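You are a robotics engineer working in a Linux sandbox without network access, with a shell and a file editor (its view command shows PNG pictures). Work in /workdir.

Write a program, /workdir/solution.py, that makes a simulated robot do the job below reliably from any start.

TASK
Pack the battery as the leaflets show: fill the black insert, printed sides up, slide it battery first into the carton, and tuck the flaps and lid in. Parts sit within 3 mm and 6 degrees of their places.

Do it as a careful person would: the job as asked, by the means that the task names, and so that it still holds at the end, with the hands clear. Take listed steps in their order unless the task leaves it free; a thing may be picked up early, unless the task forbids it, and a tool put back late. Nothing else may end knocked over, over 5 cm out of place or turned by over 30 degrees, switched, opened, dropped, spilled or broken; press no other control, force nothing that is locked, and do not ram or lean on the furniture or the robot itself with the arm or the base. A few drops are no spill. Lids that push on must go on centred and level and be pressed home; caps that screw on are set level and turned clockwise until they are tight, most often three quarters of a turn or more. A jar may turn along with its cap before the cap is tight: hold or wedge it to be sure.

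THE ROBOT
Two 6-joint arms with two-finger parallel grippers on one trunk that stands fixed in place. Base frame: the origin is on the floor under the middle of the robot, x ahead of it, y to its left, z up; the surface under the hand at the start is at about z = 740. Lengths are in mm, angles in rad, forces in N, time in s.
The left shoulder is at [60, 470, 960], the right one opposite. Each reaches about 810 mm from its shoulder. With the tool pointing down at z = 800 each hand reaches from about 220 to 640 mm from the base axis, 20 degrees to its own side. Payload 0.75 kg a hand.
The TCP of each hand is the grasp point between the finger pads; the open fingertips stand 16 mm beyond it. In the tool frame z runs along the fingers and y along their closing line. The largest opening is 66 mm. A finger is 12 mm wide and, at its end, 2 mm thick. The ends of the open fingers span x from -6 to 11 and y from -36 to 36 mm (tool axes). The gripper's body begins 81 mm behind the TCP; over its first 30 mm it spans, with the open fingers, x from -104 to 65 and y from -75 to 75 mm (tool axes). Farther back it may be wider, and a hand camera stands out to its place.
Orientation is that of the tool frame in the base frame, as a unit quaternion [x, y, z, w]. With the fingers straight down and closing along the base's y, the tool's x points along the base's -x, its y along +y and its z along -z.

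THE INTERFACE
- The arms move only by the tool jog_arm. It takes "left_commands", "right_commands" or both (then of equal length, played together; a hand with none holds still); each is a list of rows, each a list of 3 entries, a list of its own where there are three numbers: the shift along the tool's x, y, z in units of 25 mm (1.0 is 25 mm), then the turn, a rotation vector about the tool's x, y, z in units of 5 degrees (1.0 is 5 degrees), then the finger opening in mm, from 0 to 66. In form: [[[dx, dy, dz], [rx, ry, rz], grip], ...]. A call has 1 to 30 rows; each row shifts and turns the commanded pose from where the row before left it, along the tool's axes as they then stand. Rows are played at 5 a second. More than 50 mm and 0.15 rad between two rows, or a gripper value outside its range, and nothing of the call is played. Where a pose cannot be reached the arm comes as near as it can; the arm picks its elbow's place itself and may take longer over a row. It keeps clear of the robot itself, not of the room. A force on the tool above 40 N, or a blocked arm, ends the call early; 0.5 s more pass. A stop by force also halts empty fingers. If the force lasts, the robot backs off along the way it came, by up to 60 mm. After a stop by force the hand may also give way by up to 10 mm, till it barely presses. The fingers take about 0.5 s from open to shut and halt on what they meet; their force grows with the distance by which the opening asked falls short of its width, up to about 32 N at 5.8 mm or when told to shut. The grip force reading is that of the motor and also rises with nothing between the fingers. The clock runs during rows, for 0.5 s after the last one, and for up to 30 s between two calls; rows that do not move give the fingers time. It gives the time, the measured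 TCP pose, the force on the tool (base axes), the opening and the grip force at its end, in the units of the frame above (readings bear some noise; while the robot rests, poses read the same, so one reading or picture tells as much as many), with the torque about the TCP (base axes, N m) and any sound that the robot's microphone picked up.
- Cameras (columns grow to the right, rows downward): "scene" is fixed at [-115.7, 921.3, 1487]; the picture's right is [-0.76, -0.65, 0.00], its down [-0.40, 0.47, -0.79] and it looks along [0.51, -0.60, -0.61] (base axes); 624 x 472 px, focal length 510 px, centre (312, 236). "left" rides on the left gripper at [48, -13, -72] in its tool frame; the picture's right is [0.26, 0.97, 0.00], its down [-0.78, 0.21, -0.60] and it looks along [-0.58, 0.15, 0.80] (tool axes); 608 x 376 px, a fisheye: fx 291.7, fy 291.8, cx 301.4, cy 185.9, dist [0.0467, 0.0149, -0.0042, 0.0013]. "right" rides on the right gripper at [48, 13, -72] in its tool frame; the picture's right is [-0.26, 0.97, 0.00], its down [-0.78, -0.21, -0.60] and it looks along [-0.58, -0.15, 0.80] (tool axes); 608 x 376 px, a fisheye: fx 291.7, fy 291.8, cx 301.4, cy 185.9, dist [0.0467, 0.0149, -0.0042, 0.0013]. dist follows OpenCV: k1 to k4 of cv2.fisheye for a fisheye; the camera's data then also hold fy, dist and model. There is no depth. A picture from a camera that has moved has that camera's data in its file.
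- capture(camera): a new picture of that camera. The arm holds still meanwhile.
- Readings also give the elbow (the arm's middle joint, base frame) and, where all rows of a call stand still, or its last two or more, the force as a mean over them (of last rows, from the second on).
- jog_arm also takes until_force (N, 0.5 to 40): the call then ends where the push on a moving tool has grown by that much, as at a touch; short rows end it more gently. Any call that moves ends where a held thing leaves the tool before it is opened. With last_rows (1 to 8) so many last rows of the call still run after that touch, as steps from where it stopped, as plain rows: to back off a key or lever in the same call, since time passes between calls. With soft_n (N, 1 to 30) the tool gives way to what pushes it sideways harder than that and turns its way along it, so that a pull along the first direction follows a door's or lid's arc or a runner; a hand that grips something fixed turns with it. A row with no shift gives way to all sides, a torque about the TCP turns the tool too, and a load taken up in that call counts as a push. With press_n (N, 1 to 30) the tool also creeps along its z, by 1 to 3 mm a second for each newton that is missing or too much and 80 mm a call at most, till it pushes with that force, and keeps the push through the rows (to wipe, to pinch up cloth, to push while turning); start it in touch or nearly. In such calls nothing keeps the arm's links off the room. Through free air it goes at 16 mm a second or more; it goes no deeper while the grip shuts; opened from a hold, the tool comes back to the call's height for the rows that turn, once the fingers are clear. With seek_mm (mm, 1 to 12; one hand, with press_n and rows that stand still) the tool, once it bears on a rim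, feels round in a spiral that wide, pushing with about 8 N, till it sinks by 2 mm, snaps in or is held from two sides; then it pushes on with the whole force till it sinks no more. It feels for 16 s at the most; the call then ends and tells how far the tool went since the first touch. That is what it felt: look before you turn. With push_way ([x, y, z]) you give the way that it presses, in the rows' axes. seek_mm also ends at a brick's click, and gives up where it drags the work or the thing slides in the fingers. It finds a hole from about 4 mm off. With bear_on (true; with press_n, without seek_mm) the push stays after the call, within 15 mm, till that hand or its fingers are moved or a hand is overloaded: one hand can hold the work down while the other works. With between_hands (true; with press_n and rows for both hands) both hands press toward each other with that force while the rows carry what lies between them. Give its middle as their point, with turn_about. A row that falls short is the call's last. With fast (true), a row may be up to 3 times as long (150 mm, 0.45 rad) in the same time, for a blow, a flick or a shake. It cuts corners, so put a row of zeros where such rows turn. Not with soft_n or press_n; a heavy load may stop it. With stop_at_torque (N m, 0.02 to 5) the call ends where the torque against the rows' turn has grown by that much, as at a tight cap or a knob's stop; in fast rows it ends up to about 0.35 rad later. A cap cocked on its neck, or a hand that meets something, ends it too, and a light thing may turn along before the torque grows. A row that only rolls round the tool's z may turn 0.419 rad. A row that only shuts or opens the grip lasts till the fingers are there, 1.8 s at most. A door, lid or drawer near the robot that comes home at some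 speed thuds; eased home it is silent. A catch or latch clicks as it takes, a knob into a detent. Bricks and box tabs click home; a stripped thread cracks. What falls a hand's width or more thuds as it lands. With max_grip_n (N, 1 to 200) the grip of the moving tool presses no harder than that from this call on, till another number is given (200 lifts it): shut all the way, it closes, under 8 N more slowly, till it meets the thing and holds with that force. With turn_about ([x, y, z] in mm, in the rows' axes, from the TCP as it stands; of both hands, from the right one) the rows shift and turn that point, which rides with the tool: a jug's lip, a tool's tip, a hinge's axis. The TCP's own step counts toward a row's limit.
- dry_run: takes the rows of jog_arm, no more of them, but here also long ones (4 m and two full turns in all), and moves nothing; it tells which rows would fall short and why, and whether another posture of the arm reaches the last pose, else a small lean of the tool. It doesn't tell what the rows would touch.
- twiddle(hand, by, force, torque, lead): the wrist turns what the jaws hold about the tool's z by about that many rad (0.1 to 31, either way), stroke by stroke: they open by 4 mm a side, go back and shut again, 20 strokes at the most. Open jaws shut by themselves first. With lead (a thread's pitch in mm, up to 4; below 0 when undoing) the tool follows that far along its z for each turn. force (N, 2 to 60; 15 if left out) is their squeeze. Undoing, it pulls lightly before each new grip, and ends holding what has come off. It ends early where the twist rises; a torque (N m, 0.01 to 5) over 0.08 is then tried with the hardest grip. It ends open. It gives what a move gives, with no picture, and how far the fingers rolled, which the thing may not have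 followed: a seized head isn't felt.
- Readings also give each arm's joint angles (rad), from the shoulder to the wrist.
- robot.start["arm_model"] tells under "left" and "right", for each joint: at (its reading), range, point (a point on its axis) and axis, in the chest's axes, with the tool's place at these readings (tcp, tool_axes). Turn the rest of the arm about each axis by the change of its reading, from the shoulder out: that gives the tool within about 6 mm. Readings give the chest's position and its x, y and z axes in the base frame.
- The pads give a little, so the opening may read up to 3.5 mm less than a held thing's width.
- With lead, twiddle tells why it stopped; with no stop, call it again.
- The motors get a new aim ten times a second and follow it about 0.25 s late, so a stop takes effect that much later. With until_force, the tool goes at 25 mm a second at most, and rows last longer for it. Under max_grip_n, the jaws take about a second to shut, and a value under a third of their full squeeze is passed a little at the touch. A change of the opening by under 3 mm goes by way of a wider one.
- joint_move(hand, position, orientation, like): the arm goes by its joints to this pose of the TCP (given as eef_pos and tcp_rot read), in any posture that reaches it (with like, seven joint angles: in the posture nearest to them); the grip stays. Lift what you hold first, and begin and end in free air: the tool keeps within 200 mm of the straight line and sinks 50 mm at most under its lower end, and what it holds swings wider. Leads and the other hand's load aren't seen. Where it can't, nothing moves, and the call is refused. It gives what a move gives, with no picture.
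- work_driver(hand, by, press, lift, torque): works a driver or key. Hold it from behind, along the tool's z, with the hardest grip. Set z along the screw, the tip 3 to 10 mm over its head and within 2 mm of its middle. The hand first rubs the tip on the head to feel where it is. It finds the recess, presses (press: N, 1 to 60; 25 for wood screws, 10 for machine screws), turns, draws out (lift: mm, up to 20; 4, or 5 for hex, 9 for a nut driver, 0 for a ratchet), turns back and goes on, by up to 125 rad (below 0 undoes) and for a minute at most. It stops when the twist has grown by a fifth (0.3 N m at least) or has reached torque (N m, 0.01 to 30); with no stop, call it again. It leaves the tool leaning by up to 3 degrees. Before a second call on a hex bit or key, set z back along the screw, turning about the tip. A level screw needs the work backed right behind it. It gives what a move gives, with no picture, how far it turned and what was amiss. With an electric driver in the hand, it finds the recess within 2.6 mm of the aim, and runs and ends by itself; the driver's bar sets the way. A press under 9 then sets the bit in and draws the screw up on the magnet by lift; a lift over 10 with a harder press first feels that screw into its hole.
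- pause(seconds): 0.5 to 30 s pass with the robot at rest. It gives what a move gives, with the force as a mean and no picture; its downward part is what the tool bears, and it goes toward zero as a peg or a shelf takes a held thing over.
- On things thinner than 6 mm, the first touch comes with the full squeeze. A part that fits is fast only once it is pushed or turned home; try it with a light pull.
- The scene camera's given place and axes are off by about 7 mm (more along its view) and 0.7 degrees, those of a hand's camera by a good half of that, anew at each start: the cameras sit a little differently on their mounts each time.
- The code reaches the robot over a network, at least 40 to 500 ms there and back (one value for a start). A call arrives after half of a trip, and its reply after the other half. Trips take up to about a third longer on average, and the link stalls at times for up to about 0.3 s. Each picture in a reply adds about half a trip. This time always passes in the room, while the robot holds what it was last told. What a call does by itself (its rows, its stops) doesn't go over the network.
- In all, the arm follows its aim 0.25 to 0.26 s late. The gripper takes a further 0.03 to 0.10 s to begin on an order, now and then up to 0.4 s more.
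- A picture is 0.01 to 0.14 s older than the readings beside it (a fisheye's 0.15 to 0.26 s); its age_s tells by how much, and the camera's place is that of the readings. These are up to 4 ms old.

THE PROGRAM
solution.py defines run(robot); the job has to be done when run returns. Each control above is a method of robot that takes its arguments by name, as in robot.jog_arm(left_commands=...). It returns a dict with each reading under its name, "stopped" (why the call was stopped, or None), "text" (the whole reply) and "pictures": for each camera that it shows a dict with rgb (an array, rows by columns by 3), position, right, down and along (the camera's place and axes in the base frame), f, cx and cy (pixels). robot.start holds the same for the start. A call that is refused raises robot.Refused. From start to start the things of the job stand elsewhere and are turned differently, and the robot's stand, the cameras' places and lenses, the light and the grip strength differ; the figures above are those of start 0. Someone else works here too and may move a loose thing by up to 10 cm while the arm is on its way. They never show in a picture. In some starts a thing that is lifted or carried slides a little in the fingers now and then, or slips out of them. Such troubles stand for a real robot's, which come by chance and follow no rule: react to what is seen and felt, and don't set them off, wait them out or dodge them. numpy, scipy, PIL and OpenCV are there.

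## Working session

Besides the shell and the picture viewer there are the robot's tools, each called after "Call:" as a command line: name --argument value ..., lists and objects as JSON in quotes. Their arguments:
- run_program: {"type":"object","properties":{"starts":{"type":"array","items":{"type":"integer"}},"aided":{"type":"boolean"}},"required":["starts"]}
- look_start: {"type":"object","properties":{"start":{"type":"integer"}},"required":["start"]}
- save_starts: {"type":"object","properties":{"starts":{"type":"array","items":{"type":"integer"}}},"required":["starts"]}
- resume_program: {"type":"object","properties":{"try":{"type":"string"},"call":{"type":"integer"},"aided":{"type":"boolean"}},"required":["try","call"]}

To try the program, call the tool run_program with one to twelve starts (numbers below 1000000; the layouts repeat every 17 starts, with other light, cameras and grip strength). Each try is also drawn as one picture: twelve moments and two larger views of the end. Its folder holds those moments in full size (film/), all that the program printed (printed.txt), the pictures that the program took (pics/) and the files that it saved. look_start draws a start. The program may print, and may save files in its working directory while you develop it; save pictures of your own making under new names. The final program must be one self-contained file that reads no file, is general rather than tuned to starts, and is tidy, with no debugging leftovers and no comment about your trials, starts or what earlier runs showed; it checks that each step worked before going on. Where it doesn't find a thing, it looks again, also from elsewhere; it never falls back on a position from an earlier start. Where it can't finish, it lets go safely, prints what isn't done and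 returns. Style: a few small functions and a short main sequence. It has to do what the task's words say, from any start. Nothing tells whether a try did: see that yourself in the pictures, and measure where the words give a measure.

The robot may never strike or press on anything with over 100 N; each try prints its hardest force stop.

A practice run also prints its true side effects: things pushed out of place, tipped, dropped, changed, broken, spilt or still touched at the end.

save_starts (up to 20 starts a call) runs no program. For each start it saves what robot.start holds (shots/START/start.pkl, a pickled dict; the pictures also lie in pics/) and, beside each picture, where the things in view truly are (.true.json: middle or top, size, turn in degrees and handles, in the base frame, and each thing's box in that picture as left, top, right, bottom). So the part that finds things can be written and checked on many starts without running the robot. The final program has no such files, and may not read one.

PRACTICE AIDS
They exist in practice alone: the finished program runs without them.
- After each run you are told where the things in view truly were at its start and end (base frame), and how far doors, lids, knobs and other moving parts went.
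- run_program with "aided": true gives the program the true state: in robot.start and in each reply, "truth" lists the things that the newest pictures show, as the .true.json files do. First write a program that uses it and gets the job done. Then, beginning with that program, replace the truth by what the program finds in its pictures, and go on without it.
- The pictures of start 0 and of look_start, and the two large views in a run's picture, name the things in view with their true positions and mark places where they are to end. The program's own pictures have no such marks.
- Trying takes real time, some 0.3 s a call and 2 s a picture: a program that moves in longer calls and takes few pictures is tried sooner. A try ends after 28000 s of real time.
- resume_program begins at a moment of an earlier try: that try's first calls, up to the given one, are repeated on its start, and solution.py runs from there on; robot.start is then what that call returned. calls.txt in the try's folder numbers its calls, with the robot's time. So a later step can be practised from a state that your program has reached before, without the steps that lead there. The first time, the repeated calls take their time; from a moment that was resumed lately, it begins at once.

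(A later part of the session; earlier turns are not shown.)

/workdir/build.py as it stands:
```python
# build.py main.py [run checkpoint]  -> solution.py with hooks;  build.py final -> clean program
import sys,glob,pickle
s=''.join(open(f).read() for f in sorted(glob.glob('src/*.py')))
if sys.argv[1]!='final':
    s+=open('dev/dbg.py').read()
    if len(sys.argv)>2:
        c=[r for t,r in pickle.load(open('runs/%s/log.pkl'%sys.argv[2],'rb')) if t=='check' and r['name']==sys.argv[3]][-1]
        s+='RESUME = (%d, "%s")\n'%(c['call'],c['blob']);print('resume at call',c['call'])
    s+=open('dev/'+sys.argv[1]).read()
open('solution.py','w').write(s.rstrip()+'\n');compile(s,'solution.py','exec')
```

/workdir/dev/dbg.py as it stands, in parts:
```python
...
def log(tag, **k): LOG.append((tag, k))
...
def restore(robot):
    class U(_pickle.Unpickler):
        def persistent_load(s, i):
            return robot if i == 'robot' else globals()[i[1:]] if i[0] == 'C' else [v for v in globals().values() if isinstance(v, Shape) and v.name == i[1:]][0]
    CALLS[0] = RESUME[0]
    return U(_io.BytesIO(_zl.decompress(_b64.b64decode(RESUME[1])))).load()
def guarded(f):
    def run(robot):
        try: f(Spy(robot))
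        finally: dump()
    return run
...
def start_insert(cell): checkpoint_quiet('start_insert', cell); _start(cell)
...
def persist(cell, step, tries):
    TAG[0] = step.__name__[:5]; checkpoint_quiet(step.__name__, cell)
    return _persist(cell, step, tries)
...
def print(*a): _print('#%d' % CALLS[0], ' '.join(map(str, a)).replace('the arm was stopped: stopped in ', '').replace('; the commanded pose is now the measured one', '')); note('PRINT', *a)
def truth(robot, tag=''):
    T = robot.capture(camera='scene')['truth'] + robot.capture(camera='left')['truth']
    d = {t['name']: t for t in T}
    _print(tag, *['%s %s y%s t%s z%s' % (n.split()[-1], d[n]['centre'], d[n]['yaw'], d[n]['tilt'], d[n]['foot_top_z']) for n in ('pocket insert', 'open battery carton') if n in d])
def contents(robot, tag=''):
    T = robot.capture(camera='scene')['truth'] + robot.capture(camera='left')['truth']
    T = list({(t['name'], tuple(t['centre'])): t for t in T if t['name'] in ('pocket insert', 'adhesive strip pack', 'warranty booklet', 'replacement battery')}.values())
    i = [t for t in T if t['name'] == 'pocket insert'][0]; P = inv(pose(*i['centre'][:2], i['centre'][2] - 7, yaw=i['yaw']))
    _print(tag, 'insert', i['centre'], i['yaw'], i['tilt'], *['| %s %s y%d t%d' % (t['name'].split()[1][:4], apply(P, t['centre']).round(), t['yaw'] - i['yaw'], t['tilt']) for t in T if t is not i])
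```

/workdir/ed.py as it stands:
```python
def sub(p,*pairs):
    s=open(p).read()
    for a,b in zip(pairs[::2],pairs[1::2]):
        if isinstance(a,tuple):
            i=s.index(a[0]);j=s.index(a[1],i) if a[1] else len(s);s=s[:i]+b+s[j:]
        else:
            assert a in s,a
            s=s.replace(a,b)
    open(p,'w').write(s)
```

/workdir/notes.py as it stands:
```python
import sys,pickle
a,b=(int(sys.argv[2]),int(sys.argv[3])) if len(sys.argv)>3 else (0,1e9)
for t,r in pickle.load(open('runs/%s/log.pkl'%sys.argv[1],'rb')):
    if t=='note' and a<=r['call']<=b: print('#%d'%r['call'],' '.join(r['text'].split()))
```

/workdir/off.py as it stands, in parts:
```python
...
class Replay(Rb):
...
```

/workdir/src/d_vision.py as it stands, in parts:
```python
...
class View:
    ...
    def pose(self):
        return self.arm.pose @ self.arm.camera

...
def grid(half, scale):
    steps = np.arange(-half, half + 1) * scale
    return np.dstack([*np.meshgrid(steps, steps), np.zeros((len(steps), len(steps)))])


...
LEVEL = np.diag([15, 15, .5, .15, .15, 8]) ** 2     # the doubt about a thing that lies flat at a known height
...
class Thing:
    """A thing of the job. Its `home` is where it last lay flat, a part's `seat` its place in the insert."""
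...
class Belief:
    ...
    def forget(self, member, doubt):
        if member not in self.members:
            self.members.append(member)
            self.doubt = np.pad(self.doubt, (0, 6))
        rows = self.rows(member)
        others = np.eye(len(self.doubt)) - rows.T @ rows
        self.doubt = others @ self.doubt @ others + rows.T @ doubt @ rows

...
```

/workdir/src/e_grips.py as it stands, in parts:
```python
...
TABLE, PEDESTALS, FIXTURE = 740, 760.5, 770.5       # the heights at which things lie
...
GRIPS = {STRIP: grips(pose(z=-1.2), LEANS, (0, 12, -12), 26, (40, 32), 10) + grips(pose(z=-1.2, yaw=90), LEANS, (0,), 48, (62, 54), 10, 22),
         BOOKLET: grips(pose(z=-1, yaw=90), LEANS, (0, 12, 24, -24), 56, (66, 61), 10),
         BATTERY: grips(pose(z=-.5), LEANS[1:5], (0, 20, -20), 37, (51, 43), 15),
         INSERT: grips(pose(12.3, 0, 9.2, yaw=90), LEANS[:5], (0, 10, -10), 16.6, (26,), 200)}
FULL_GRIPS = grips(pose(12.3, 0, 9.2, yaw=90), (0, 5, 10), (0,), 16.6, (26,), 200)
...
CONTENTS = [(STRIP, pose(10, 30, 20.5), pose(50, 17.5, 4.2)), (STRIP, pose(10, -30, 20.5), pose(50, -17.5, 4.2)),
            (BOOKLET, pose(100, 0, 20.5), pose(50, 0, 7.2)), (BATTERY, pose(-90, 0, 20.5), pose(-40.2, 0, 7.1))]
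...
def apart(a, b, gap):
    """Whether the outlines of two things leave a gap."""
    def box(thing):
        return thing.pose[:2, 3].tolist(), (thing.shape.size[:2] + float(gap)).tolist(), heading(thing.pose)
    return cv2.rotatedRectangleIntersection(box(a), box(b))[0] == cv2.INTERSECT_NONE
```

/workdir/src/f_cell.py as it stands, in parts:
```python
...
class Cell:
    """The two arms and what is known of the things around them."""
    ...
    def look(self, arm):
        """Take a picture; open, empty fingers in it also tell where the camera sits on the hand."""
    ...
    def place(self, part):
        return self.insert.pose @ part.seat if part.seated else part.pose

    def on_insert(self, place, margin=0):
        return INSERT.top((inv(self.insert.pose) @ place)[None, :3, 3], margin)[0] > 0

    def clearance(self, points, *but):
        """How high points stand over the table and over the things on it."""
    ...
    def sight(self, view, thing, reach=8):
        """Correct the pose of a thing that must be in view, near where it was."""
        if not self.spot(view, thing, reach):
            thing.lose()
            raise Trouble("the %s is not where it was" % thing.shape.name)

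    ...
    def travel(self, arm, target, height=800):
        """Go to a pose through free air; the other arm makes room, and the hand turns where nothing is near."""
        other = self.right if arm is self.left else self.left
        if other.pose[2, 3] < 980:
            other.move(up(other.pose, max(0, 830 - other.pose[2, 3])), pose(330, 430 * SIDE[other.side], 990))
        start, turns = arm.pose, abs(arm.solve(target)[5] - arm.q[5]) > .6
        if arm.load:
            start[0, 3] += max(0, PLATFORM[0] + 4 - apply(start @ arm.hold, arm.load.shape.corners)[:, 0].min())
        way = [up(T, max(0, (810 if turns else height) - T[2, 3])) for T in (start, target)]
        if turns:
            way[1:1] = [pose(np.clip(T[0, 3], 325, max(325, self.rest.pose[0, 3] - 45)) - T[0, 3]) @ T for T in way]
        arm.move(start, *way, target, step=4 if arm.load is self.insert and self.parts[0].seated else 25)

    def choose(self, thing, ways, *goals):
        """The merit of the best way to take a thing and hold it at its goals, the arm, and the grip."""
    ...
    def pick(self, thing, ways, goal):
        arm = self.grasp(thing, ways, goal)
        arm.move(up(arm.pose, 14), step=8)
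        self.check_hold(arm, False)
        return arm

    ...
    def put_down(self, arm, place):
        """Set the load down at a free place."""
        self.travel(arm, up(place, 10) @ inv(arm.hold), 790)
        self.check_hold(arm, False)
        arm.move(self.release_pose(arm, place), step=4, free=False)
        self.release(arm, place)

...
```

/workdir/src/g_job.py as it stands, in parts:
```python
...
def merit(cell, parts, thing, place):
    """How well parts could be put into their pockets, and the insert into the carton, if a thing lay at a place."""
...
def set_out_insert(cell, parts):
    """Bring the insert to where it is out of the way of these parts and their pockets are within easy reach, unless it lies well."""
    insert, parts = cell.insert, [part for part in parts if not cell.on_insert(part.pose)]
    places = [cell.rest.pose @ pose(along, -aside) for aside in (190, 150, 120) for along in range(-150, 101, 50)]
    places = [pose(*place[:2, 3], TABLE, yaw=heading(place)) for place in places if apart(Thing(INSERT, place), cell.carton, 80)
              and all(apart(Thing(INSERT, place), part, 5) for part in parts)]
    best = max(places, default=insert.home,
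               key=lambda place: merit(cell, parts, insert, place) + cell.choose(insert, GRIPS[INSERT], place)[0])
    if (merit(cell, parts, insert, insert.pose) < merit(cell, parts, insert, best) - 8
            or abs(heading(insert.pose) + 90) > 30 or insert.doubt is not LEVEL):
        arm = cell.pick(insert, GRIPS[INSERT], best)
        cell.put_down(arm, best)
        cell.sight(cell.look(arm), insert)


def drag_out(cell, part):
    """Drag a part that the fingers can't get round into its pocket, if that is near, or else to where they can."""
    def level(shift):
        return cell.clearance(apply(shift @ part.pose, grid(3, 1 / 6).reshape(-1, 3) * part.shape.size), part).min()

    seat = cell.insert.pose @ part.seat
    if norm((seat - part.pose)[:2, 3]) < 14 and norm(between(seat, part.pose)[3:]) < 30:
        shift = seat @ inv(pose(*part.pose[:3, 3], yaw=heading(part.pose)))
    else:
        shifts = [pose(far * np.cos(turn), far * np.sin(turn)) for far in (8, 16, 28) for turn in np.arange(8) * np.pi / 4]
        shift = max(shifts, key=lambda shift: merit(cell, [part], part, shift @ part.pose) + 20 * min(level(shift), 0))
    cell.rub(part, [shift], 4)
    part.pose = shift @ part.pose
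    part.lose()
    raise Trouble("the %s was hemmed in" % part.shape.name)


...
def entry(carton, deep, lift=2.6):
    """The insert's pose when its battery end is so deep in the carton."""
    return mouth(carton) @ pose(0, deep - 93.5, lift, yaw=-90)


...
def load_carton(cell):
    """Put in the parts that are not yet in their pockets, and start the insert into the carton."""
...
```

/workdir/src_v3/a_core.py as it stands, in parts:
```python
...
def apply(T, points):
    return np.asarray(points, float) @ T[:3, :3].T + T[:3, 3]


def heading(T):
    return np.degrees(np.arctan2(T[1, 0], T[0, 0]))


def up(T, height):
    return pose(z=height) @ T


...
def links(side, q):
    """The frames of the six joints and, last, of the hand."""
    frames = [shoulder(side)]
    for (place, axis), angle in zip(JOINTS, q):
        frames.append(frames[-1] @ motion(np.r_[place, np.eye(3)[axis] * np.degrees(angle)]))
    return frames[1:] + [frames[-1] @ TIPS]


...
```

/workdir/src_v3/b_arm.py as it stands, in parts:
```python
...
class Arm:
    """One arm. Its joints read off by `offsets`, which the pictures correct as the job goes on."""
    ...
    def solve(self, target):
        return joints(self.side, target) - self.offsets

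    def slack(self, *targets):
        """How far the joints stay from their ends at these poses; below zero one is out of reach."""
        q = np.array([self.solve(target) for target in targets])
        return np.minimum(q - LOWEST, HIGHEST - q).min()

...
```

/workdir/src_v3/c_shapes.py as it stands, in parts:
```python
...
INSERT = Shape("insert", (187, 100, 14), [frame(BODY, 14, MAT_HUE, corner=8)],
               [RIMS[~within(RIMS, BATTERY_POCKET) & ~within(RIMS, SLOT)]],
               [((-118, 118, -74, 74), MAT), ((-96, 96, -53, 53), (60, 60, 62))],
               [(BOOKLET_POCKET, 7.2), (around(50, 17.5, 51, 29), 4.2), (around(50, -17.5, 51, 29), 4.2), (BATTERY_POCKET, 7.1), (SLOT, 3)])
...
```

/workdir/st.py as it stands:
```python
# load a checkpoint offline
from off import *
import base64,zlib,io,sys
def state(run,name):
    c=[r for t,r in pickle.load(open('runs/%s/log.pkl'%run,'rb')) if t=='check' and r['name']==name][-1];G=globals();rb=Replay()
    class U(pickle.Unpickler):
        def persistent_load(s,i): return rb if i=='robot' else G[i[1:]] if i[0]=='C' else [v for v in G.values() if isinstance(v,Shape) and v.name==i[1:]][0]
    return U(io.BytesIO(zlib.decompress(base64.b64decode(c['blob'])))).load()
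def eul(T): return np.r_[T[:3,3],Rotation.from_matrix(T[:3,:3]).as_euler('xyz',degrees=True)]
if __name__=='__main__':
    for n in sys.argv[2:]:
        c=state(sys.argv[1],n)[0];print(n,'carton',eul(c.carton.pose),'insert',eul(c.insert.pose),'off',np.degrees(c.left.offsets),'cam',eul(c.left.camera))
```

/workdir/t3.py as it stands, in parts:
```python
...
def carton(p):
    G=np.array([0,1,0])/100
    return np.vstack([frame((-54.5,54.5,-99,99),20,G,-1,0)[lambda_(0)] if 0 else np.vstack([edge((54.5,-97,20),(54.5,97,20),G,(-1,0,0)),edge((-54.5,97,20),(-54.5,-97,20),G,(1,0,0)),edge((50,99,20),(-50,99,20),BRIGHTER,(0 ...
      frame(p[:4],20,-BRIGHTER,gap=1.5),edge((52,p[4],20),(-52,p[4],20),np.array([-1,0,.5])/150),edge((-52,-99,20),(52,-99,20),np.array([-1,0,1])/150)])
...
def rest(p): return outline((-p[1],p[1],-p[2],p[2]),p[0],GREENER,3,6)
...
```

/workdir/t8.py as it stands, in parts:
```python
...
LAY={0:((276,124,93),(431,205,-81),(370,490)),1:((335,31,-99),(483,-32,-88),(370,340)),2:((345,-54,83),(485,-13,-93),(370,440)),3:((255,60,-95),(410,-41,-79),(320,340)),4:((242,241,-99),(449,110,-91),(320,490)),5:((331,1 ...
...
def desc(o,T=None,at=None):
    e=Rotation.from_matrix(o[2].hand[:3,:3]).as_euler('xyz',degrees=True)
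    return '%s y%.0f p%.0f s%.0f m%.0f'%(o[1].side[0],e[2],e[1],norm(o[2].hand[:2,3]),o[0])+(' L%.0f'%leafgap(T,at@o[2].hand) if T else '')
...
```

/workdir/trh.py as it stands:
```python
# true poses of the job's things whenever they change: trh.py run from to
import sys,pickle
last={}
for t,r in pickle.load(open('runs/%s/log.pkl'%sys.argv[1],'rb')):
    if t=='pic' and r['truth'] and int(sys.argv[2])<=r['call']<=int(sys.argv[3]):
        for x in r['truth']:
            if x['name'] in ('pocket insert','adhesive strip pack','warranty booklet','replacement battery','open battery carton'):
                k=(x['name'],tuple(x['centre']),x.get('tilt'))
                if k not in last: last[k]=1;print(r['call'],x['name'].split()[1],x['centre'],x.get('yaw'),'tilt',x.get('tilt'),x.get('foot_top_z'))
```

```bash
cd /workdir; sed -n 1,60p t8.py; cat off.py | head -50
```

```text
from off import *
import json,time
def things(n):
    T=[]
    for f in glob.glob('shots/%d/pics/*.true.json'%n):
        for t in json.load(open(f))['things']:
            if t['centre'] not in [u['centre'] for u in T]: T.append(t)
    return T
LAY={0:((276,124,93),(431,205,-81),(370,490)),1:((335,31,-99),(483,-32,-88),(370,340)),2:((345,-54,83),(485,-13,-93),(370,440)),3:((255,60,-95),(410,-41,-79),(320,340)),4:((242,241,-99),(449,110,-91),(320,490)),5:((331,127,-102),(488,157,-91),(420,440)),6:((270,175,-78),(425,4,-87),(320,390)),7:((237,213,-111),(452,65,-88),(320,490)),8:((302,167,-88),(453,75,-84),(370,490)),9:((248,-57,-103),(426,-10,-95),(320,340)),10:((338,189,-79),(519,184,-105),(420,490)),11:((389,-64,91),(559,94,-96),(470,390)),12:((301,131,-65),(518,141,-92),(370,440)),13:((227,86,-74),(399,40,-99),(320,440)),14:((332,37,90),(463,118,-88),(320,440)),15:((353,66,75),(538,88,-85),(420,490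)),16:((281,132,-71),(497,194,-85),(370,540))}
def leafgap(T,hand):
    g=999
    for t in T:
        if t['name']=='leaflet':
            p=apply(inv(pose(*t['centre'][:2],740,yaw=t['yaw']))@hand,HAND)
            g=min(g,np.maximum((abs(p[:,1])-96.5*(1-p[:,2]/265))*.94,abs(p[:,0])-210).min())
    return g
def desc(o,T=None,at=None):
    e=Rotation.from_matrix(o[2].hand[:3,:3]).as_euler('xyz',degrees=True)
    return '%s y%.0f p%.0f s%.0f m%.0f'%(o[1].side[0],e[2],e[1],norm(o[2].hand[:2,3]),o[0])+(' L%.0f'%leafgap(T,at@o[2].hand) if T else '')
if __name__=='__main__':
  c=Cell(Rb());arms=[c.left,c.right]
  for n,(i,r,k) in LAY.items():
    T=things(n);t0=time.time()
    ins=Thing(INSERT,pose(*i[:2],740,yaw=i[2]));rest=Thing(REST,pose(*r[:2],740,yaw=r[2]));car=Thing(CARTON,pose(*k,770.5,yaw=180))
    parts=[rest.pose@pose(x,y,20.5) for x,y in ((10,30),(10,-30),(100,0),(-90,0))]
    ways=[[(a,g,ease(a,p@g.hand)) for a in arms for g in GRIPS[s] if ease(a,p@g.hand)>0] for p,(s,_,_) in zip(parts,CONTENTS)]
    def merit(P):
        return [max([(min(e,ease(a,P@seat@g.hand))-g.awkwardness-4*(a.side=='right'),a,g) for a,g,e in w],key=lambda o:o[0]) for w,(s,seat,_) in zip(ways,CONTENTS)]+[choose(arms[:1],WALL_GRIPS,P)]
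    here=merit(ins.pose)
    cands=[rest.pose@pose(u,-v) for u in range(-150,101,50) for v in (118,145,180,215)]
    cands=[P for P in cands if apart(Thing(INSERT,P),car,80) and P[0,3]>265]
    sc=[merit(P)+[choose(arms,GRIPS[INSERT],ins.pose,P)] for P in cands];b=np.argmax([sum(o[0] for o in s) for s in sc])
    print(n,'here %.0f'%sum(o[0] for o in here),'best %.0f'%sum(o[0] for o in sc[b][:5]),cands[b][:2,3].round(),' | '.join(desc(o,T,p) for o,p in zip(sc[b],parts)),'|',desc(sc[b][4]),'|',desc(sc[b][5]),'%.0fs'%(time.time()-t0))
# offline helpers
from tools import pickle,save,tile,zoom,plot
import glob
for f in('a_core','b_arm','c_shapes','d_vision'): exec(open('src/%s.py'%f).read())
np.set_printoptions(precision=2,suppress=True,linewidth=200)
class Rb: start=pickle.load(open('/workdir/shots/0/start.pkl','rb'))
def pics(run): return [r for t,r in pickle.load(open('runs/%s/log.pkl'%run,'rb')) if t=='pic']
def mount(arm,view):
    T=inv(arm.camera);tw,known,met,shown=view.align(T,finger_edges(arm.width),arm.camera_doubt,min(24,2+8*arm.camera_doubt[0,0]**.5))
    if met>.5*shown: arm.camera=inv(T@motion(tw));arm.camera_doubt=inv(inv(arm.camera_doubt)+known)
    return tw,met,shown
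def mkview(arm,r,cal=False):
    if hasattr(arm,'last'): arm.travel+=norm(between(links(arm.side,arm.last)[-1],links(arm.side,r['q'])[-1])*[1,1,1,3,3,3])
    arm.last=arm.q=r['q'];arm.width=r['width'];v=View(arm,r['picture'])
    if cal: v.cal=mount(arm,v)
    for h in finger_hulls(arm.width): v.hide(inv(arm.camera),h)
    return v
NAMES={'insert':'pocket insert','parts rest':'parts rest','strip pack':'adhesive strip pack','booklet':'warranty booklet','battery':'replacement battery','carton':'open battery carton'}
def truths(P):
    T={}
    for r in P:
        for t in r['truth'] or []:
            if 'yaw' in t and not any(norm(u[:2,3]-t['centre'][:2])<3 for u in T.get(t['name'],[])): T.setdefault(t['name'],[]).append(pose(*t['centre'][:2],740 if t['name']=='parts rest' else t['foot_top_z'][0],yaw=t['yaw']))
    return T
def draw(view,T,edges,im=None,s=2):
    if im is None: im=cv2.resize(view.lens['rgb'],None,fx=s,fy=s,interpolation=cv2.INTER_CUBIC)
    at,n,way,shows=view.feel_edges(T,edges,2)
    for a,w in zip(at[shows],way[shows]): cv2.circle(im,tuple(((a+.5)*s*8-4).astype(int)),10,(0,255,255) if abs(w)<1 else (255,0,0),-1,cv2.LINE_AA,3)
    return im
for f in sorted(glob.glob('src/[e-z]_*.py')): exec(open(f).read())
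class Replay(Rb):
    def capture(s,camera): return {'pictures':{camera:s.r['picture']}}
def relook(cell,r):
    arm=getattr(cell,r['side']);cell.robot.r=r
    if hasattr(arm,'last'): arm.travel+=norm(between(links(arm.side,arm.last)[-1],links(arm.side,r['q'])[-1])*[1,1,1,3,3,3])
    arm.last=arm.q=r['q'];arm.width=r['width'];return cell.look(arm)
Replay.joint_move=lambda s,**k: Rb.start
```

```bash
cd /workdir; cat > dry.py <<'E'
# kinematic dry run of the planning layer: no vision, arms go where they are told
from t8 import *
import io,zlib,base64,traceback
def load(run,name):
    c=[r for t,r in pickle.load(open('runs/%s/log.pkl'%run,'rb')) if t=='check' and r['name']==name][-1]
    class U(pickle.Unpickler):
        def persistent_load(s,i): return Replay() if i=='robot' else globals()[i[1:]] if i[0]=='C' else [v for v in globals().values() if isinstance(v,Shape) and v.name==i[1:]][0]
    return U(io.BytesIO(zlib.decompress(base64.b64decode(c['blob'])))).load()
PATH=[]
def _follow(self,path,free=True):
    for q in path: PATH.append((self.side,links(self.side,q+self.offsets)[-1],self.load,self.hold))
    self.q=self.aim=path[-1]
def _fingers(self,opening,force=200,rows=3): self.grip=opening;self.width=opening+5.5*(rows==6)
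def _jump(self,t): self.q=self.aim=self.solve(t)
Arm.follow=_follow;Arm.fingers=_fingers;Arm.jump=_jump;Arm.settle=lambda s,*a:0
Cell.look=lambda s,a:0;Cell.sight=lambda s,*a:0;Cell.track=lambda s,*a:True;Cell.check_hold=lambda s,*a:0
lies_in_pocket=lambda *a:True
def fresh(n):
    i,r,k=LAY[n];c=Cell(Replay())
    c.insert.pose=c.insert.home=pose(*i[:2],740,yaw=i[2]);c.rest.pose=pose(*r[:2],740,yaw=r[2]);c.carton.pose=pose(*k,770.5,yaw=180)
    c.parts=[Thing(s,c.rest.pose@st,seat) for s,st,seat in CONTENTS]
    for t in (c.insert,c.rest,c.carton,*c.parts): c.belief.forget(t,LEVEL)
    return c
if __name__=='__main__':
    c=load('039_start3','start_insert')
    o=c.choose(c.insert,FULL_GRIPS,entry(c.carton,90));print(desc(o),o[2].hand)
    start_insert(c)
E
python3 dry.py
```

```text
Traceback (most recent call last):
  File "/workdir/dry.py", line 26, in <module>
    o=c.choose(c.insert,FULL_GRIPS,entry(c.carton,90));print(desc(o),o[2].hand)
      ^^^^^^^^
AttributeError: 'tuple' object has no attribute 'choose'
```

```bash
cd /workdir; sed -i "s/blob'\])))).load()/blob'])))).load()[0]/" dry.py; python3 dry.py
```

```text
l y-90 p5 s12 m1 [[-0.    1.   -0.   12.3 ]
 [-1.   -0.   -0.09  0.  ]
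 [-0.09  0.    1.    9.62]
 [ 0.    0.    0.    1.  ]]Traceback (most recent call last):
  File "/workdir/dry.py", line 27, in <module>
    start_insert(c)
    ~~~~~~~~~~~~^^^
  File "<string>", line 188, in start_insert
  File "<string>", line 171, in bring_to_mouth
  File "<string>", line 202, in pick
  File "<string>", line 184, in grasp
  File "<string>", line 148, in travel
  File "<string>", line 79, in move
off.Trouble: a place is out of the arm's reach
```

```bash
cd /workdir; python3 - <<'E'
from ed import sub
sub('src/f_cell.py','''            way[1:1] = [pose(np.clip(T[0, 3], 325, max(325, self.rest.pose[0, 3] - 45)) - T[0, 3]) @ T for T in way]
''','''            lane = [pose(np.clip(T[0, 3], 325, max(325, self.rest.pose[0, 3] - 45)) - T[0, 3]) @ T for T in way]
            way[1:1] = [T for T in lane if arm.slack(T) > 0]
''')
E
cat > t31.py <<'E'
from dry import *
rng=np.random.default_rng(int(sys.argv[1]) if len(sys.argv)>1 else 0) if 'sys' in dir() else np.random.default_rng(0)
for n in LAY:
    out=[]
    for k in range(4):
        c=fresh(n);t0=time.time()
        set_out_insert(c,c.parts)
        i=k
        for p in c.parts[:i]: p.seated=True
        p=c.parts[i];s=rng.uniform(.15,.85);xy=(1-s)*p.pose[:2,3]+s*(c.insert.pose@p.seat)[:2,3]+rng.normal(0,5,2)
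        flat=pose(*xy,760,yaw=heading(p.pose)+rng.normal(0,15))
        gaps=c.clearance(apply(flat,grid(2,1/5).reshape(-1,3)*p.shape.size),p,*c.parts)
        p.pose=up(flat,-gaps.min())
        if gaps[12]>gaps.min()+1: out.append('(edge)')
        try:
            for t in range(3):
                try: 
                    find_strays=lambda c:0
                    load_carton(c);break
                except Trouble as e:
                    if 'hemmed' not in str(e) or t==2: raise
                    p.lost=False;p.doubt=LEVEL;out.append('drag')
            out.append('ok')
        except Trouble as e: out.append('%s@%s:%s/%s'%(p.shape.name,p.pose[:3,3].round(),e,[f.name for f in traceback.extract_tb(e.__traceback__)][2:]))
    print(n,*out,flush=True)
E
sed -i 's/^from dry import \*/exec(open("dry.py").read().split("if __name__")[0])/' t31.py; timeout 550 python3 t31.py
```

```text
Traceback (most recent call last):
  File "/workdir/t31.py", line 19, in <module>
    load_carton(c);break
    ~~~~~~~~~~~^^^
  File "<string>", line 209, in load_carton
  File "<string>", line 108, in fill
  File "<string>", line 23, in lies_in_pocket
AttributeError: 'int' object has no attribute 'align'
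```

```bash
cd /workdir; sed -i 's/^lies_in_pocket=lambda \*a:True/import off,sys;off.lies_in_pocket=lambda *a:True;off.find_strays=lambda c:0/' dry.py; timeout 570 python3 t31.py
```

```text
0 ok ok ok ok
1 (edge) ok (edge) ok (edge) ok (edge) ok
2 drag ok (edge) ok (edge) ok (edge) ok
3 (edge) ok (edge) ok (edge) ok (edge) ok
4 (edge) ok ok (edge) ok (edge) ok
5 (edge) ok ok ok (edge) ok
6 ok (edge) ok (edge) ok (edge) ok
7 (edge) ok (edge) ok (edge) ok (edge) ok
8 (edge) ok ok (edge) ok drag ok
9 (edge) ok (edge) ok ok (edge) ok
10 ok (edge) ok (edge) ok (edge) ok
11 ok ok (edge) ok (edge) ok
12 (edge) ok ok (edge) ok (edge) ok
13 (edge) ok ok (edge) ok (edge) ok
14 (edge) ok (edge) ok ok (edge) battery@[358. 148. 754.]:the insert is out of reach/['set_out_insert', 'pick', 'grasp', 'reach']
15 (edge) ok (edge) ok ok ok
16 ok ok (edge) ok ok
```

```bash
cd /workdir; python3 - <<'E'
from ed import sub
sub('src/g_job.py',('''    insert, parts = cell.insert, [part''','''def drag_out'''),'''    def handling(place):
        return cell.choose(insert, GRIPS[INSERT], place)[0]

    insert, parts = cell.insert, [part for part in parts if not cell.on_insert(part.pose)]
    places = [cell.rest.pose @ pose(along, -aside) for aside in (190, 150, 120) for along in range(-150, 101, 50)]
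    places = [pose(*place[:2, 3], TABLE, yaw=heading(place)) for place in places if apart(Thing(INSERT, place), cell.carton, 80)
              and all(apart(Thing(INSERT, place), part, 5) for part in parts)]
    best = max(places, default=insert.home, key=lambda place: merit(cell, parts, insert, place) + handling(place))
    lies_well = (merit(cell, parts, insert, insert.pose) > merit(cell, parts, insert, best) - 8
                 and abs(heading(insert.pose) + 90) < 30 and insert.doubt is LEVEL)
    if not lies_well and handling(best) > -np.inf:
        arm = cell.pick(insert, GRIPS[INSERT], best)
        cell.put_down(arm, best)
        cell.sight(cell.look(arm), insert)


''')
E
cat > dev/r2.py <<'E'
def run(robot):
    cell, = restore(robot)
    contents(robot, 'begin')
    _rub = Cell.rub
    def rub(self, *a):
        _rub(self, *a); contents(robot, 'rubbed')
    Cell.rub = rub
    try:
        for step, tries in ((load_carton, 4), (push_home, 3)):
            persist(cell, step, tries)
    except Trouble as t: print('Not done', t)
    truth(robot, 'end'); contents(robot, 'end')
run = guarded(run)
E
cat runs/032_start8/printed.txt; python3 build.py r2.py 032_start8 trouble1
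```

```text
#192 Trying again: row 6 (left hand): the held thing left the tool
#222 Trying again: the insert is not held
#256 Trying again: row 4 (left hand): the held thing left the tool
#291 Trying again: the insert is not held
#316 Trying again: row 4 (left hand): the held thing left the tool
#473 The battery is packed.
resume at call 192
```

Call:
resume_program --try "032_start8" --call 192 --aided true

```text
start 8: the program ran to its end; ended at 645 s after 110 calls; force stops 0; side effects: none; picture: runs/040_start8/film.png
truly, at the start (base frame, mm): pocket insert middle [302.0, 167.0, 747.0], turned -88.0 degrees; replacement battery middle [444.0, 164.0, 762.0], turned -84.0 degrees; warranty booklet middle [463.0, -25.0, 761.0], turned -84.0 degrees; adhesive strip pack middle [424.0, 61.0, 761.0], turned -84.0 degrees; adhesive strip pack middle [484.0, 68.0, 761.0], turned -84.0 degrees; open battery carton middle [370.0, 490.0, 780.0], turned 180.0 degrees; dust flap middle [426.0, 382.0, 781.0], turned to 105.0 degrees (shut 0.0, open 150.0); carton lid middle [370.0, 381.0, 769.0], turned to 100.0 degrees (shut 0.0, open 175.0); tuck tongue middle [370.0, 366.0, 768.0], turned to 80.0 degrees (shut -20.0, open 90.0); dust flap middle [314.0, 382.0, 781.0], turned to 105.0 degrees (shut 0.0, open 150.0); leaflet middle [646.0, 530.0, 873.0], turned -86.0 degrees; parts rest middle [453.0, 75.0, 750.0], turned -84.0 degrees; white cell nest middle [525.0, -288.0, 746.0], turned -90.0 degrees
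truly, at the end (base frame, mm): pocket insert middle [369.0, 391.0, 776.0], turned -92.0 degrees; replacement battery middle [370.0, 430.0, 782.0], turned -92.0 degrees; warranty booklet middle [368.0, 340.0, 774.0], turned -92.0 degrees; open battery carton middle [371.0, 493.0, 787.0], turned 179.0 degrees; dust flap middle [313.0, 386.0, 779.0], turned to 105.0 degrees (shut 0.0, open 150.0); dust flap middle [425.0, 385.0, 779.0], turned to 105.0 degrees (shut 0.0, open 150.0); parts rest middle [453.0, 75.0, 750.0], turned -84.0 degrees; yellow cell nest middle [525.0, -458.0, 746.0], turned -90.0 degrees; leaflet middle [646.0, 530.0, 873.0], turned -86.0 degrees; blue cell nest middle [525.0, -373.0, 746.0], turned -90.0 degrees; white cell nest middle [525.0, -288.0, 746.0], turned -90.0 degrees; long sample battery middle [675.0, -453.0, 762.0], turned 0.0 degrees; short sample battery middle [675.0, -375.0, 762.0], turned 0.0 degrees; leaflet middle [704.0, 69.0, 873.0], turned -93.0 degrees; cell rest middle [675.0, -375.0, 750.0], turned -90.0 degrees; slim sample battery middle [675.0, -297.0, 762.0], turned 0.0 degrees
truly, parts that move: dust flap turns from 0 (shut) to 150 (open) degrees: 105 at the start, 105 to 105 on the way, 105 at the end; carton lid turns from 0 (shut) to 175 (open) degrees: 100 at the start, 100 to 100.1 on the way, 100.1 at the end; tuck tongue turns from -20 (shut) to 90 (open) degrees: 80 at the start, 80 to 80 on the way, 80 at the end; dust flap turns from 0 (shut) to 150 (open) degrees: 105 at the start, 105 to 105 on the way, 105 at the end; dust flap turns from 0 (shut) to 150 (open) degrees: 105 at the start, 105 to 105 on the way, 105 at the end; dust flap turns from 0 (shut) to 150 (open) degrees: 105 at the start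, 105 to 105 on the way, 105 at the end; dust flap turns from 0 (shut) to 150 (open) degrees: 105 at the start, 105 to 105 on the way, 105 at the end; dust flap turns from 0 (shut) to 150 (open) degrees: 105 at the start, 105 to 105 on the way, 105 at the end
begin insert [335.0, 63.0, 747.0] -82.0 0 | batt [-42.  -1.   9.] y0 t0 | book [49. -1. 10.] y0 t2
rubbed insert [335.0, 63.0, 747.0] -82.0 0 | batt [-42.  -1.   9.] y0 t0 | book [50.  1. 10.] y0 t2
rubbed insert [335.0, 64.0, 747.0] -82.0 0 | batt [-42.  -1.   9.] y0 t0 | book [51.  1. 10.] y0 t2
rubbed insert [335.0, 64.0, 747.0] -82.0 0 | batt [-42.  -1.   9.] y0 t0 | book [49.  0. 10.] y0 t2
#253 Trying again: row 2 (left hand): the held thing left the tool
end insert [369.0, 391.0, 776.0] y-92.0 t5 z[761.0, 792.0] carton [371.0, 493.0, 787.0] y179.0 t5 z[768.0, 807.0]
end insert [369.0, 391.0, 776.0] -92.0 5 | batt [-39.  -0.  13.] y0 t5 | book [51.  1.  5.] y0 t5
```

```bash
cd /workdir; python3 notes.py 040_start8 | cut -c1-200; python3 trh.py 040_start8 240 310
```

```text
#195 track l parts rest False 0.47 21/21 [ 0.6 2.44 0. -0. 0. -0.64]
#199 track l parts rest True 1.00 75/75 [ 0.49 1.6 -0.79 -0.07 0.07 0.04]
#199 track l insert True 1.00 206/206 [ 0.01 -0.02 -0.51 0.03 0.02 -0.04]
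#199 track l insert True 1.00 206/206 [ 0.01 -0.01 -0.11 0.01 -0. 0. ]
#199 ADOPT insert True [337.5 64.64 739.46 0.52 -0.04 -82.43] -> [337.42 64.47 739.88 0. 0. -82.46] level
#200 track l insert True 1.00 206/206 [-0.07 -0.01 -0.01 0.01 -0.01 0.01]
#200 track l parts rest True 1.00 75/75 [ 0.07 0.02 -0.17 -0.03 0.01 0.01]
#200 track l battery True 0.93 88/95 [-0.01 -0.07 0.23 -1.16 -0.16 0.05]
#200 track l battery True 0.92 87/95 [-0.02 -0.08 0.07 -1.2 -0.08 0.02]
#200 ADOPT battery True [330.99 105.5 748.33 -1.38 -0.05 -82.41] -> [330.99 105.49 748.51 -1.62 -0.3 -82.37] astray
#200 track l insert True 1.00 206/206 [-0.01 0.01 0.01 0.01 -0.01 0.01]
#200 misfit battery True [-1.23 -0.97 0. -0.14 -0.15 -0.04] 0.93 89/95
#201 track l insert True 1.00 206/206 [-0.08 -0.11 -0.19 0.02 -0.01 0.01]
#201 track l parts rest True 1.00 75/75 [ 0.01 0.05 -0.09 -0.02 0.01 0.02]
#201 track l booklet True 1.00 164/164 [ 0. 0. -0.57 0.03 0.06 -0.03]
#201 track l booklet True 1.00 164/164 [ 0.1 -0.01 -0.45 0.02 0.06 0.01]
#201 ADOPT booklet True [343.44 15.34 746.47 0.21 1.86 -82.44] -> [343.43 15.32 746.92 0. 0.01 -82.46] level
#201 track l insert True 1.00 206/206 [ 0. -0.02 -0.06 0.02 -0.01 0. ]
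#201 misfit booklet True [-0.59 -0.44 -0. 0.47 2.03 0.07] 1.00 164/164
#203 track l insert True 0.85 148/176 [-1.07 1.08 0.17 -0.1 0.11 0.24]
#209 fingers (66,) w 65.9 [ 0.36 -0.5 0.54] F 0.0
#213 track l insert True 0.96 245/252 [ 0.29 -0.24 1.16 0.14 -0.3 -0.04]
#219 fingers (66,) w 66.4 [ 0.52 0.4 -0.07] F 0.0
#223 track l insert True 0.93 168/175 [-1.39 0.07 -0.55 -0.26 0.38 0.05]
#229 fingers (66,) w 65.6 [-0.53 0.68 0.07] F 0.0
#234 track l carton True 0.95 159/163 [ 0.36 1.52 0.14 0.06 0.07 -0.38]
#236 track l carton True 0.95 142/145 [-0.59 -0.61 0.36 0.01 0.09 -0.02]
#239 track l insert True 0.81 153/173 [-0.59 -0.22 -1.01 -0.22 0.13 -0.01]
#241 track l insert True 0.85 138/153 [ 0.51 0.34 0.5 -0.07 -0.01 0.14]
#248 settle 6 [-0.27 -0.2 0.47] [ 0.15 -0.06 -0.2 ]
#250 jog_arm stopped in row 2 (left hand): the held thing left the tool; the commanded p []
#253 fingers (66,) w 65.6 [ 1.32 -0.11 2.78] F 0.0
#253 PRINT Trying again: the arm was stopped: stopped in row 2 (left hand): the held thing left the tool; the commanded pose is now the measured one
#256 track l carton True 0.98 168/170 [ 0.07 0.44 -0.06 0. 0.02 -0.08]
#258 track l carton True 0.94 143/147 [-0.13 -0.19 0.27 0. 0.08 0.06]
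#261 track l insert True 1.00 170/170 [ 0.2 0.11 -0.2 0.1 0.02 0.36]
#263 track l insert True 1.00 138/140 [ 0.66 -0.04 -0.26 0.08 -0.01 -0.13]
#271 settle 7 [-0.32 -0.28 -0.15] [-0. -0.04 -0.11]
#273 fingers (10.600000000000001, 200) w 16.2 [0. 0. 0.] F 24.0
#273 GRASP left insert level [337.36 64.43 739.84 0.02 -0.01 -82.35] grip [ 12.3 0. 9.62 0. 5. -90. ] got [12.26 -0.05 11.05]
#275 hold insert w 16.2 1.00 83/86 [ 0. 0.08 0.46 0.16 -0. -0.09] hand [ 12.26 -0.08 10.59 0.22 4.97 -90.11]
#279 hold insert w 16.2 1.00 87/88 [-0.11 -0.35 -0.1 0.4 -0.02 0.04] hand [ 12.37 0.33 10.68 0.2 4.57 -90.16]
#281 hold insert w 16.2 0.80 73/87 [ 0.01 0.07 0.03 -0.02 0.01 -0.04] hand [ 12.35 0.27 10.65 0.21 4.58 -90.12]
#283 hold insert w 16.2 0.79 73/86 [ 0.02 0.14 0.03 -0.09 0. -0.11] hand [ 12.33 0.14 10.63 0.21 4.67 -90.01]
#284 settle 0 [ 0.54 0.41 -0.11] [0.16 0.07 0. ]
#285 slide 11 1 [ 0.43 0.34 -0.42 0.08 -0.2 -0.27]
#286 slide 45 1 [-0.24 0.6 -0.18 0.02 -0.07 0.06]
#287 slide 97 1 [ 3.21 -0.9 -0.05 0.14 -0.24 -0.36]
#289 fingers (20.9,) w 21.0 [ 0.52 -2.8 0.13] F 0.0
#291 fingers (66,) w 65.8 [0.08 0.23 0.01] F 0.0
#292 track l carton True 0.97 73/74 [ 1.65 -0.05 -0.24 -0.03 -0.03 -0.15]
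#292 track l insert True 0.63 56/89 [-10.64 1.72 -0.18 0.04 0.03 1.69]
241 insert [335.0, 64.0, 747.0] -82.0 tilt 0 [740.0, 754.0]
241 battery [328.0, 105.0, 749.0] -82.0 tilt 0 [747.0, 752.0]
241 booklet [342.0, 15.0, 750.0] -82.0 tilt 2 [747.0, 752.0]
241 battery [370.0, 490.0, 780.0] 180.0 tilt 0 [770.0, 790.0]
256 insert [335.0, 63.0, 747.0] -82.0 tilt 0 [740.0, 754.0]
256 battery [329.0, 101.0, 749.0] -82.0 tilt 0 [747.0, 752.0]
256 booklet [343.0, 13.0, 749.0] -82.0 tilt 0 [747.0, 750.0]
275 insert [336.0, 62.0, 759.0] -82.0 tilt 0 [752.0, 766.0]
275 battery [329.0, 101.0, 761.0] -82.0 tilt 0 [759.0, 764.0]
275 booklet [343.0, 11.0, 761.0] -82.0 tilt 0 [759.0, 763.0]
279 insert [370.0, 250.0, 784.0] -90.0 tilt 0 [777.0, 791.0]
279 battery [369.0, 290.0, 786.0] -90.0 tilt 0 [784.0, 789.0]
279 booklet [371.0, 200.0, 786.0] -90.0 tilt 0 [784.0, 788.0]
281 insert [370.0, 285.0, 782.0] -90.0 tilt 0 [775.0, 789.0]
281 battery [369.0, 324.0, 785.0] -90.0 tilt 0 [782.0, 787.0]
281 booklet [371.0, 234.0, 784.0] -90.0 tilt 0 [782.0, 786.0]
283 insert [371.0, 293.0, 780.0] -90.0 tilt 0 [773.0, 787.0]
283 battery [370.0, 332.0, 783.0] -90.0 tilt 0 [780.0, 785.0]
283 booklet [371.0, 242.0, 782.0] -90.0 tilt 0 [780.0, 784.0]
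292 insert [370.0, 384.0, 777.0] -90.0 tilt 3 [765.0, 789.0]
292 battery [369.0, 423.0, 782.0] -90.0 tilt 3 [777.0, 786.0]
292 booklet [371.0, 334.0, 776.0] -90.0 tilt 3 [773.0, 779.0]
292 battery [369.0, 490.0, 785.0] 180.0 tilt 3 [769.0, 801.0]
```

View /workdir/runs/040_start8/film.png

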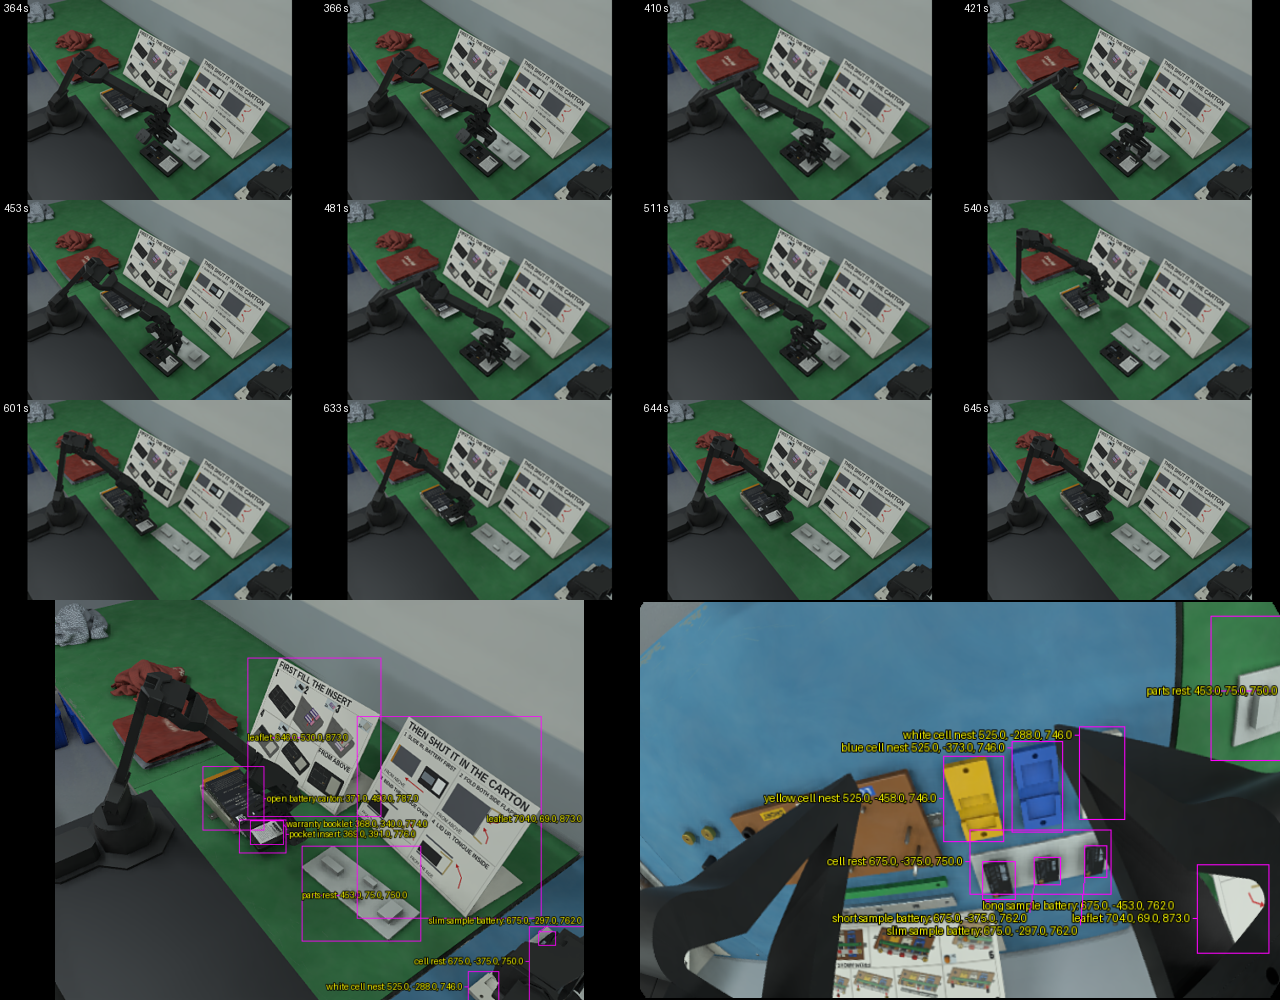

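```bash
cd /workdir; cat hp.py; cat > hp2.py <<'E'
# hand poses after each follow, in base frame
import sys
from off import *
L=pickle.load(open('runs/%s/log.pkl'%sys.argv[1],'rb'));a,b=int(sys.argv[2]),int(sys.argv[3]);o={}
for t,r in L:
    if t=='pic': o[r['side']]=r['offsets']
    if t=='follow' and a<=r['call']<=b:
        f=lambda q:links(r['side'],q+o.get(r['side'],0))[-1][:3,3]
        print(r['call'],r['side'][0],r['n'],'from',f(r['q0']),'target',f(r['path'][-1]),'reached',f(r['q']))
E
python3 hp2.py 040_start8 203 210;python3 hp2.py 040_start8 284 302; python3 hp2.py 037_start4 255 275
```

```text
# hand path in the mouth frame: hp.py run from to [finger offset]
from st import *
run=sys.argv[1];L=pickle.load(open('runs/%s/log.pkl'%run,'rb'));off=float(sys.argv[4]) if len(sys.argv)>4 else 0
np.set_printoptions(precision=1)
for t,r in L:
    if t=='pic': p=r
    if t=='fit' and r['shape']=='carton' and r['ok']: M=p['hand']@p['camera']@r['T']@pose(0,99,0,yaw=180);o=p['offsets']
    if t=='follow' and int(sys.argv[2])<=r['call']<=int(sys.argv[3]):
        f=lambda q:(inv(M)@links(r['side'],q+o)[-1]@pose(0,-off,0))[:3,3]
        print(r['call'],r['n'],'target',f(r['path'][-1]),'reached',f(r['q']))
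204 l 6 from [342.65  15.95 783.3 ] target [345.09  16.   754.64] reached [343.59  15.78 753.62]
207 l 73 from [343.59  15.78 753.62] target [352.08  16.02 744.64] reached [348.73  10.27 753.24]
208 l 7 from [348.73  10.27 753.24] target [348.73  10.28 788.25] reached [347.6   10.62 788.6 ]
284 l 1 from [372.86 281.04 784.25] target [372.25 282.07 784.27] reached [372.79 282.48 784.16]
285 l 5 from [372.79 282.48 784.16] target [372.33 296.07 784.06] reached [372.6  295.67 783.67]
286 l 13 from [372.6  295.67 783.67] target [372.54 330.07 784.03] reached [373.15 330.32 783.86]
287 l 19 from [373.15 330.32 783.86] target [372.86 382.07 783.99] reached [371.83 378.91 783.99]
288 l 1 from [371.83 378.91 783.99] target [371.83 378.91 783.99] reached [372.24 379.02 784.65]
290 l 5 from [372.76 376.22 784.78] target [372.76 376.22 809.78] reached [372.37 376.47 810.24]
294 l 33 from [372.45 376.7  810.24] target [370.55 289.42 769.69] reached [368.48 289.71 770.9 ]
295 l 14 from [368.48 289.71 770.9 ] target [370.84 327.91 777.59] reached [371.23 328.26 779.  ]
296 l 14 from [371.23 328.26 779.  ] target [371.13 366.55 778.17] reached [370.54 367.01 778.34]
297 l 12 from [370.54 367.01 778.34] target [371.31 397.45 778.07] reached [372.51 392.64 779.54]
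298 l 4 from [372.51 392.64 779.54] target [371.11 362.41 809.15] reached [370.26 362.96 808.45]
256 l 26 from [339.67 196.07 764.02] target [328.25 238.81 788.86] reached [328.92 236.87 788.85]
258 l 13 from [328.92 236.87 788.85] target [328.89 271.86 787.05] reached [327.46 270.82 787.34]
260 l 4 from [327.46 270.82 787.34] target [329.08 280.94 785.66] reached [329.12 280.43 785.67]
262 l 1 from [329.12 280.43 785.67] target [329.03 281.03 785.65] reached [328.56 281.37 785.42]
263 l 5 from [328.56 281.37 785.42] target [329.13 295.03 785.47] reached [329.74 296.62 785.22]
264 l 12 from [329.74 296.62 785.22] target [329.37 329.03 785.52] reached [328.25 328.07 785.25]
265 l 19 from [328.25 328.07 785.25] target [329.73 381.03 785.6 ] reached [330.26 379.16 785.74]
266 l 1 from [330.26 379.16 785.74] target [330.26 379.16 785.74] reached [330.45 379.08 785.76]
270 l 5 from [331.25 377.48 785.87] target [331.25 377.48 810.87] reached [331.57 378.17 811.66]
```

```bash
cd /workdir; cat > drops.py <<'E'
import sys,os
from off import *
for d in sorted(glob.glob('runs/0*_start*')):
    if int(d[5:8])<int(sys.argv[1]) or not os.path.exists(d+'/log.pkl'): continue
    try: L=pickle.load(open(d+'/log.pkl','rb'))
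    except Exception as e: continue
    o={};g=None;ev=[];held=0;ng=0
    for i,(t,r) in enumerate(L):
        if t=='pic' and 'offsets' in r: o[r['side']]=r['offsets']
        if t=='note' and r['text'].startswith('GRASP'): g=r;ng+=1;z0=None
        if t=='call' and 'held thing left' in r['text']:
            f=[x for u,x in L[i:i+4] if u=='follow']
            if f:
                f=f[0];p=lambda q:links(f['side'],q+o.get(f['side'],0))[-1][:3,3].round()
                ev.append('#%d %s (grasp #%s) %s from %s at %s to %s'%(r['call'],g and g['text'].split()[2],g and g['call'],r['text'].split('stopped in ')[1][:6],p(f['q0']),p(f['q']),p(f['path'][-1])))
            else: ev.append('#%d closing'%r['call'])
    if ng>=3 or ev: print(d[5:],'grasps',ng,*['\n    '+e for e in ev])
E
python3 drops.py 20
```

```text
024_start0 grasps 0 
    #156 None (grasp #None) row 9  from [373. 288. 798.] at [375. 300. 797.] to [372. 373. 784.]
027_start0 grasps 0 
    #149 None (grasp #None) row 5  from [372. 275. 786.] at [374. 283. 786.] to [373. 283. 785.]
030_start4 grasps 0 
    #77 None (grasp #None) row 11 from [423.  96. 775.] at [334. 149. 782.] to [318. 161. 774.]
031_start10 grasps 0 
    #39 None (grasp #None) row 6  from [544. 164. 762.] at [544. 164. 777.] to [544. 164. 776.]
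031_start14 grasps 0 
    #235 None (grasp #None) row 7  from [352. 103. 765.] at [347. 123. 792.] to [326. 194. 789.]
031_start3 grasps 0 
    #56 None (grasp #None) row 11 from [443. -42. 775.] at [315. -62. 781.] to [311. -63. 774.]
031_start8 grasps 0 
    #31 None (grasp #None) row 15 from [305. 152. 763.] at [336.  50. 759.] to [336.  49. 761.]
032_start10 grasps 6 
    #43 strip (grasp #40) row 14 from [551. 160. 776.] at [450. 159. 810.] to [370. 141. 773.]
032_start13 grasps 7
032_start14 grasps 6
032_start15 grasps 6
032_start3 grasps 6
032_start4 grasps 7
032_start8 grasps 13 
    #187 insert (grasp #186) row 6  from [341.  51. 751.] at [341.  51. 765.] to [341.  51. 765.] 
    #251 insert (grasp #250) row 4  from [340.  49. 753.] at [341.  46. 766.] to [340.  49. 767.] 
    #311 insert (grasp #310) row 4  from [340.  47. 752.] at [341.  45. 767.] to [340.  47. 766.]
036_start11 grasps 6
036_start13 grasps 7
036_start14 grasps 7 
    #169 insert (grasp #156) row 8  from [330. 284. 785.] at [330. 302. 785.] to [330. 327. 784.]
036_start3 grasps 13 
    #101 strip (grasp #98) row 11 from [385. -51. 776.] at [273. -69. 778.] to [273. -66. 774.] 
    #178 battery (grasp #175) row 12 from [392.  52. 774.] at [272.  28. 773.] to [273.  26. 771.]
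036_start4 grasps 8 
    #161 booklet (grasp #155) row 14 from [338. 160. 780.] at [419.  56. 781.] to [453.  10. 770.]
036_start8 grasps 6
040_start8 grasps 1 
    #250 None (grasp #None) row 2  from [341.  50. 755.] at [343.  50. 775.] to [343.  50. 775.]
```

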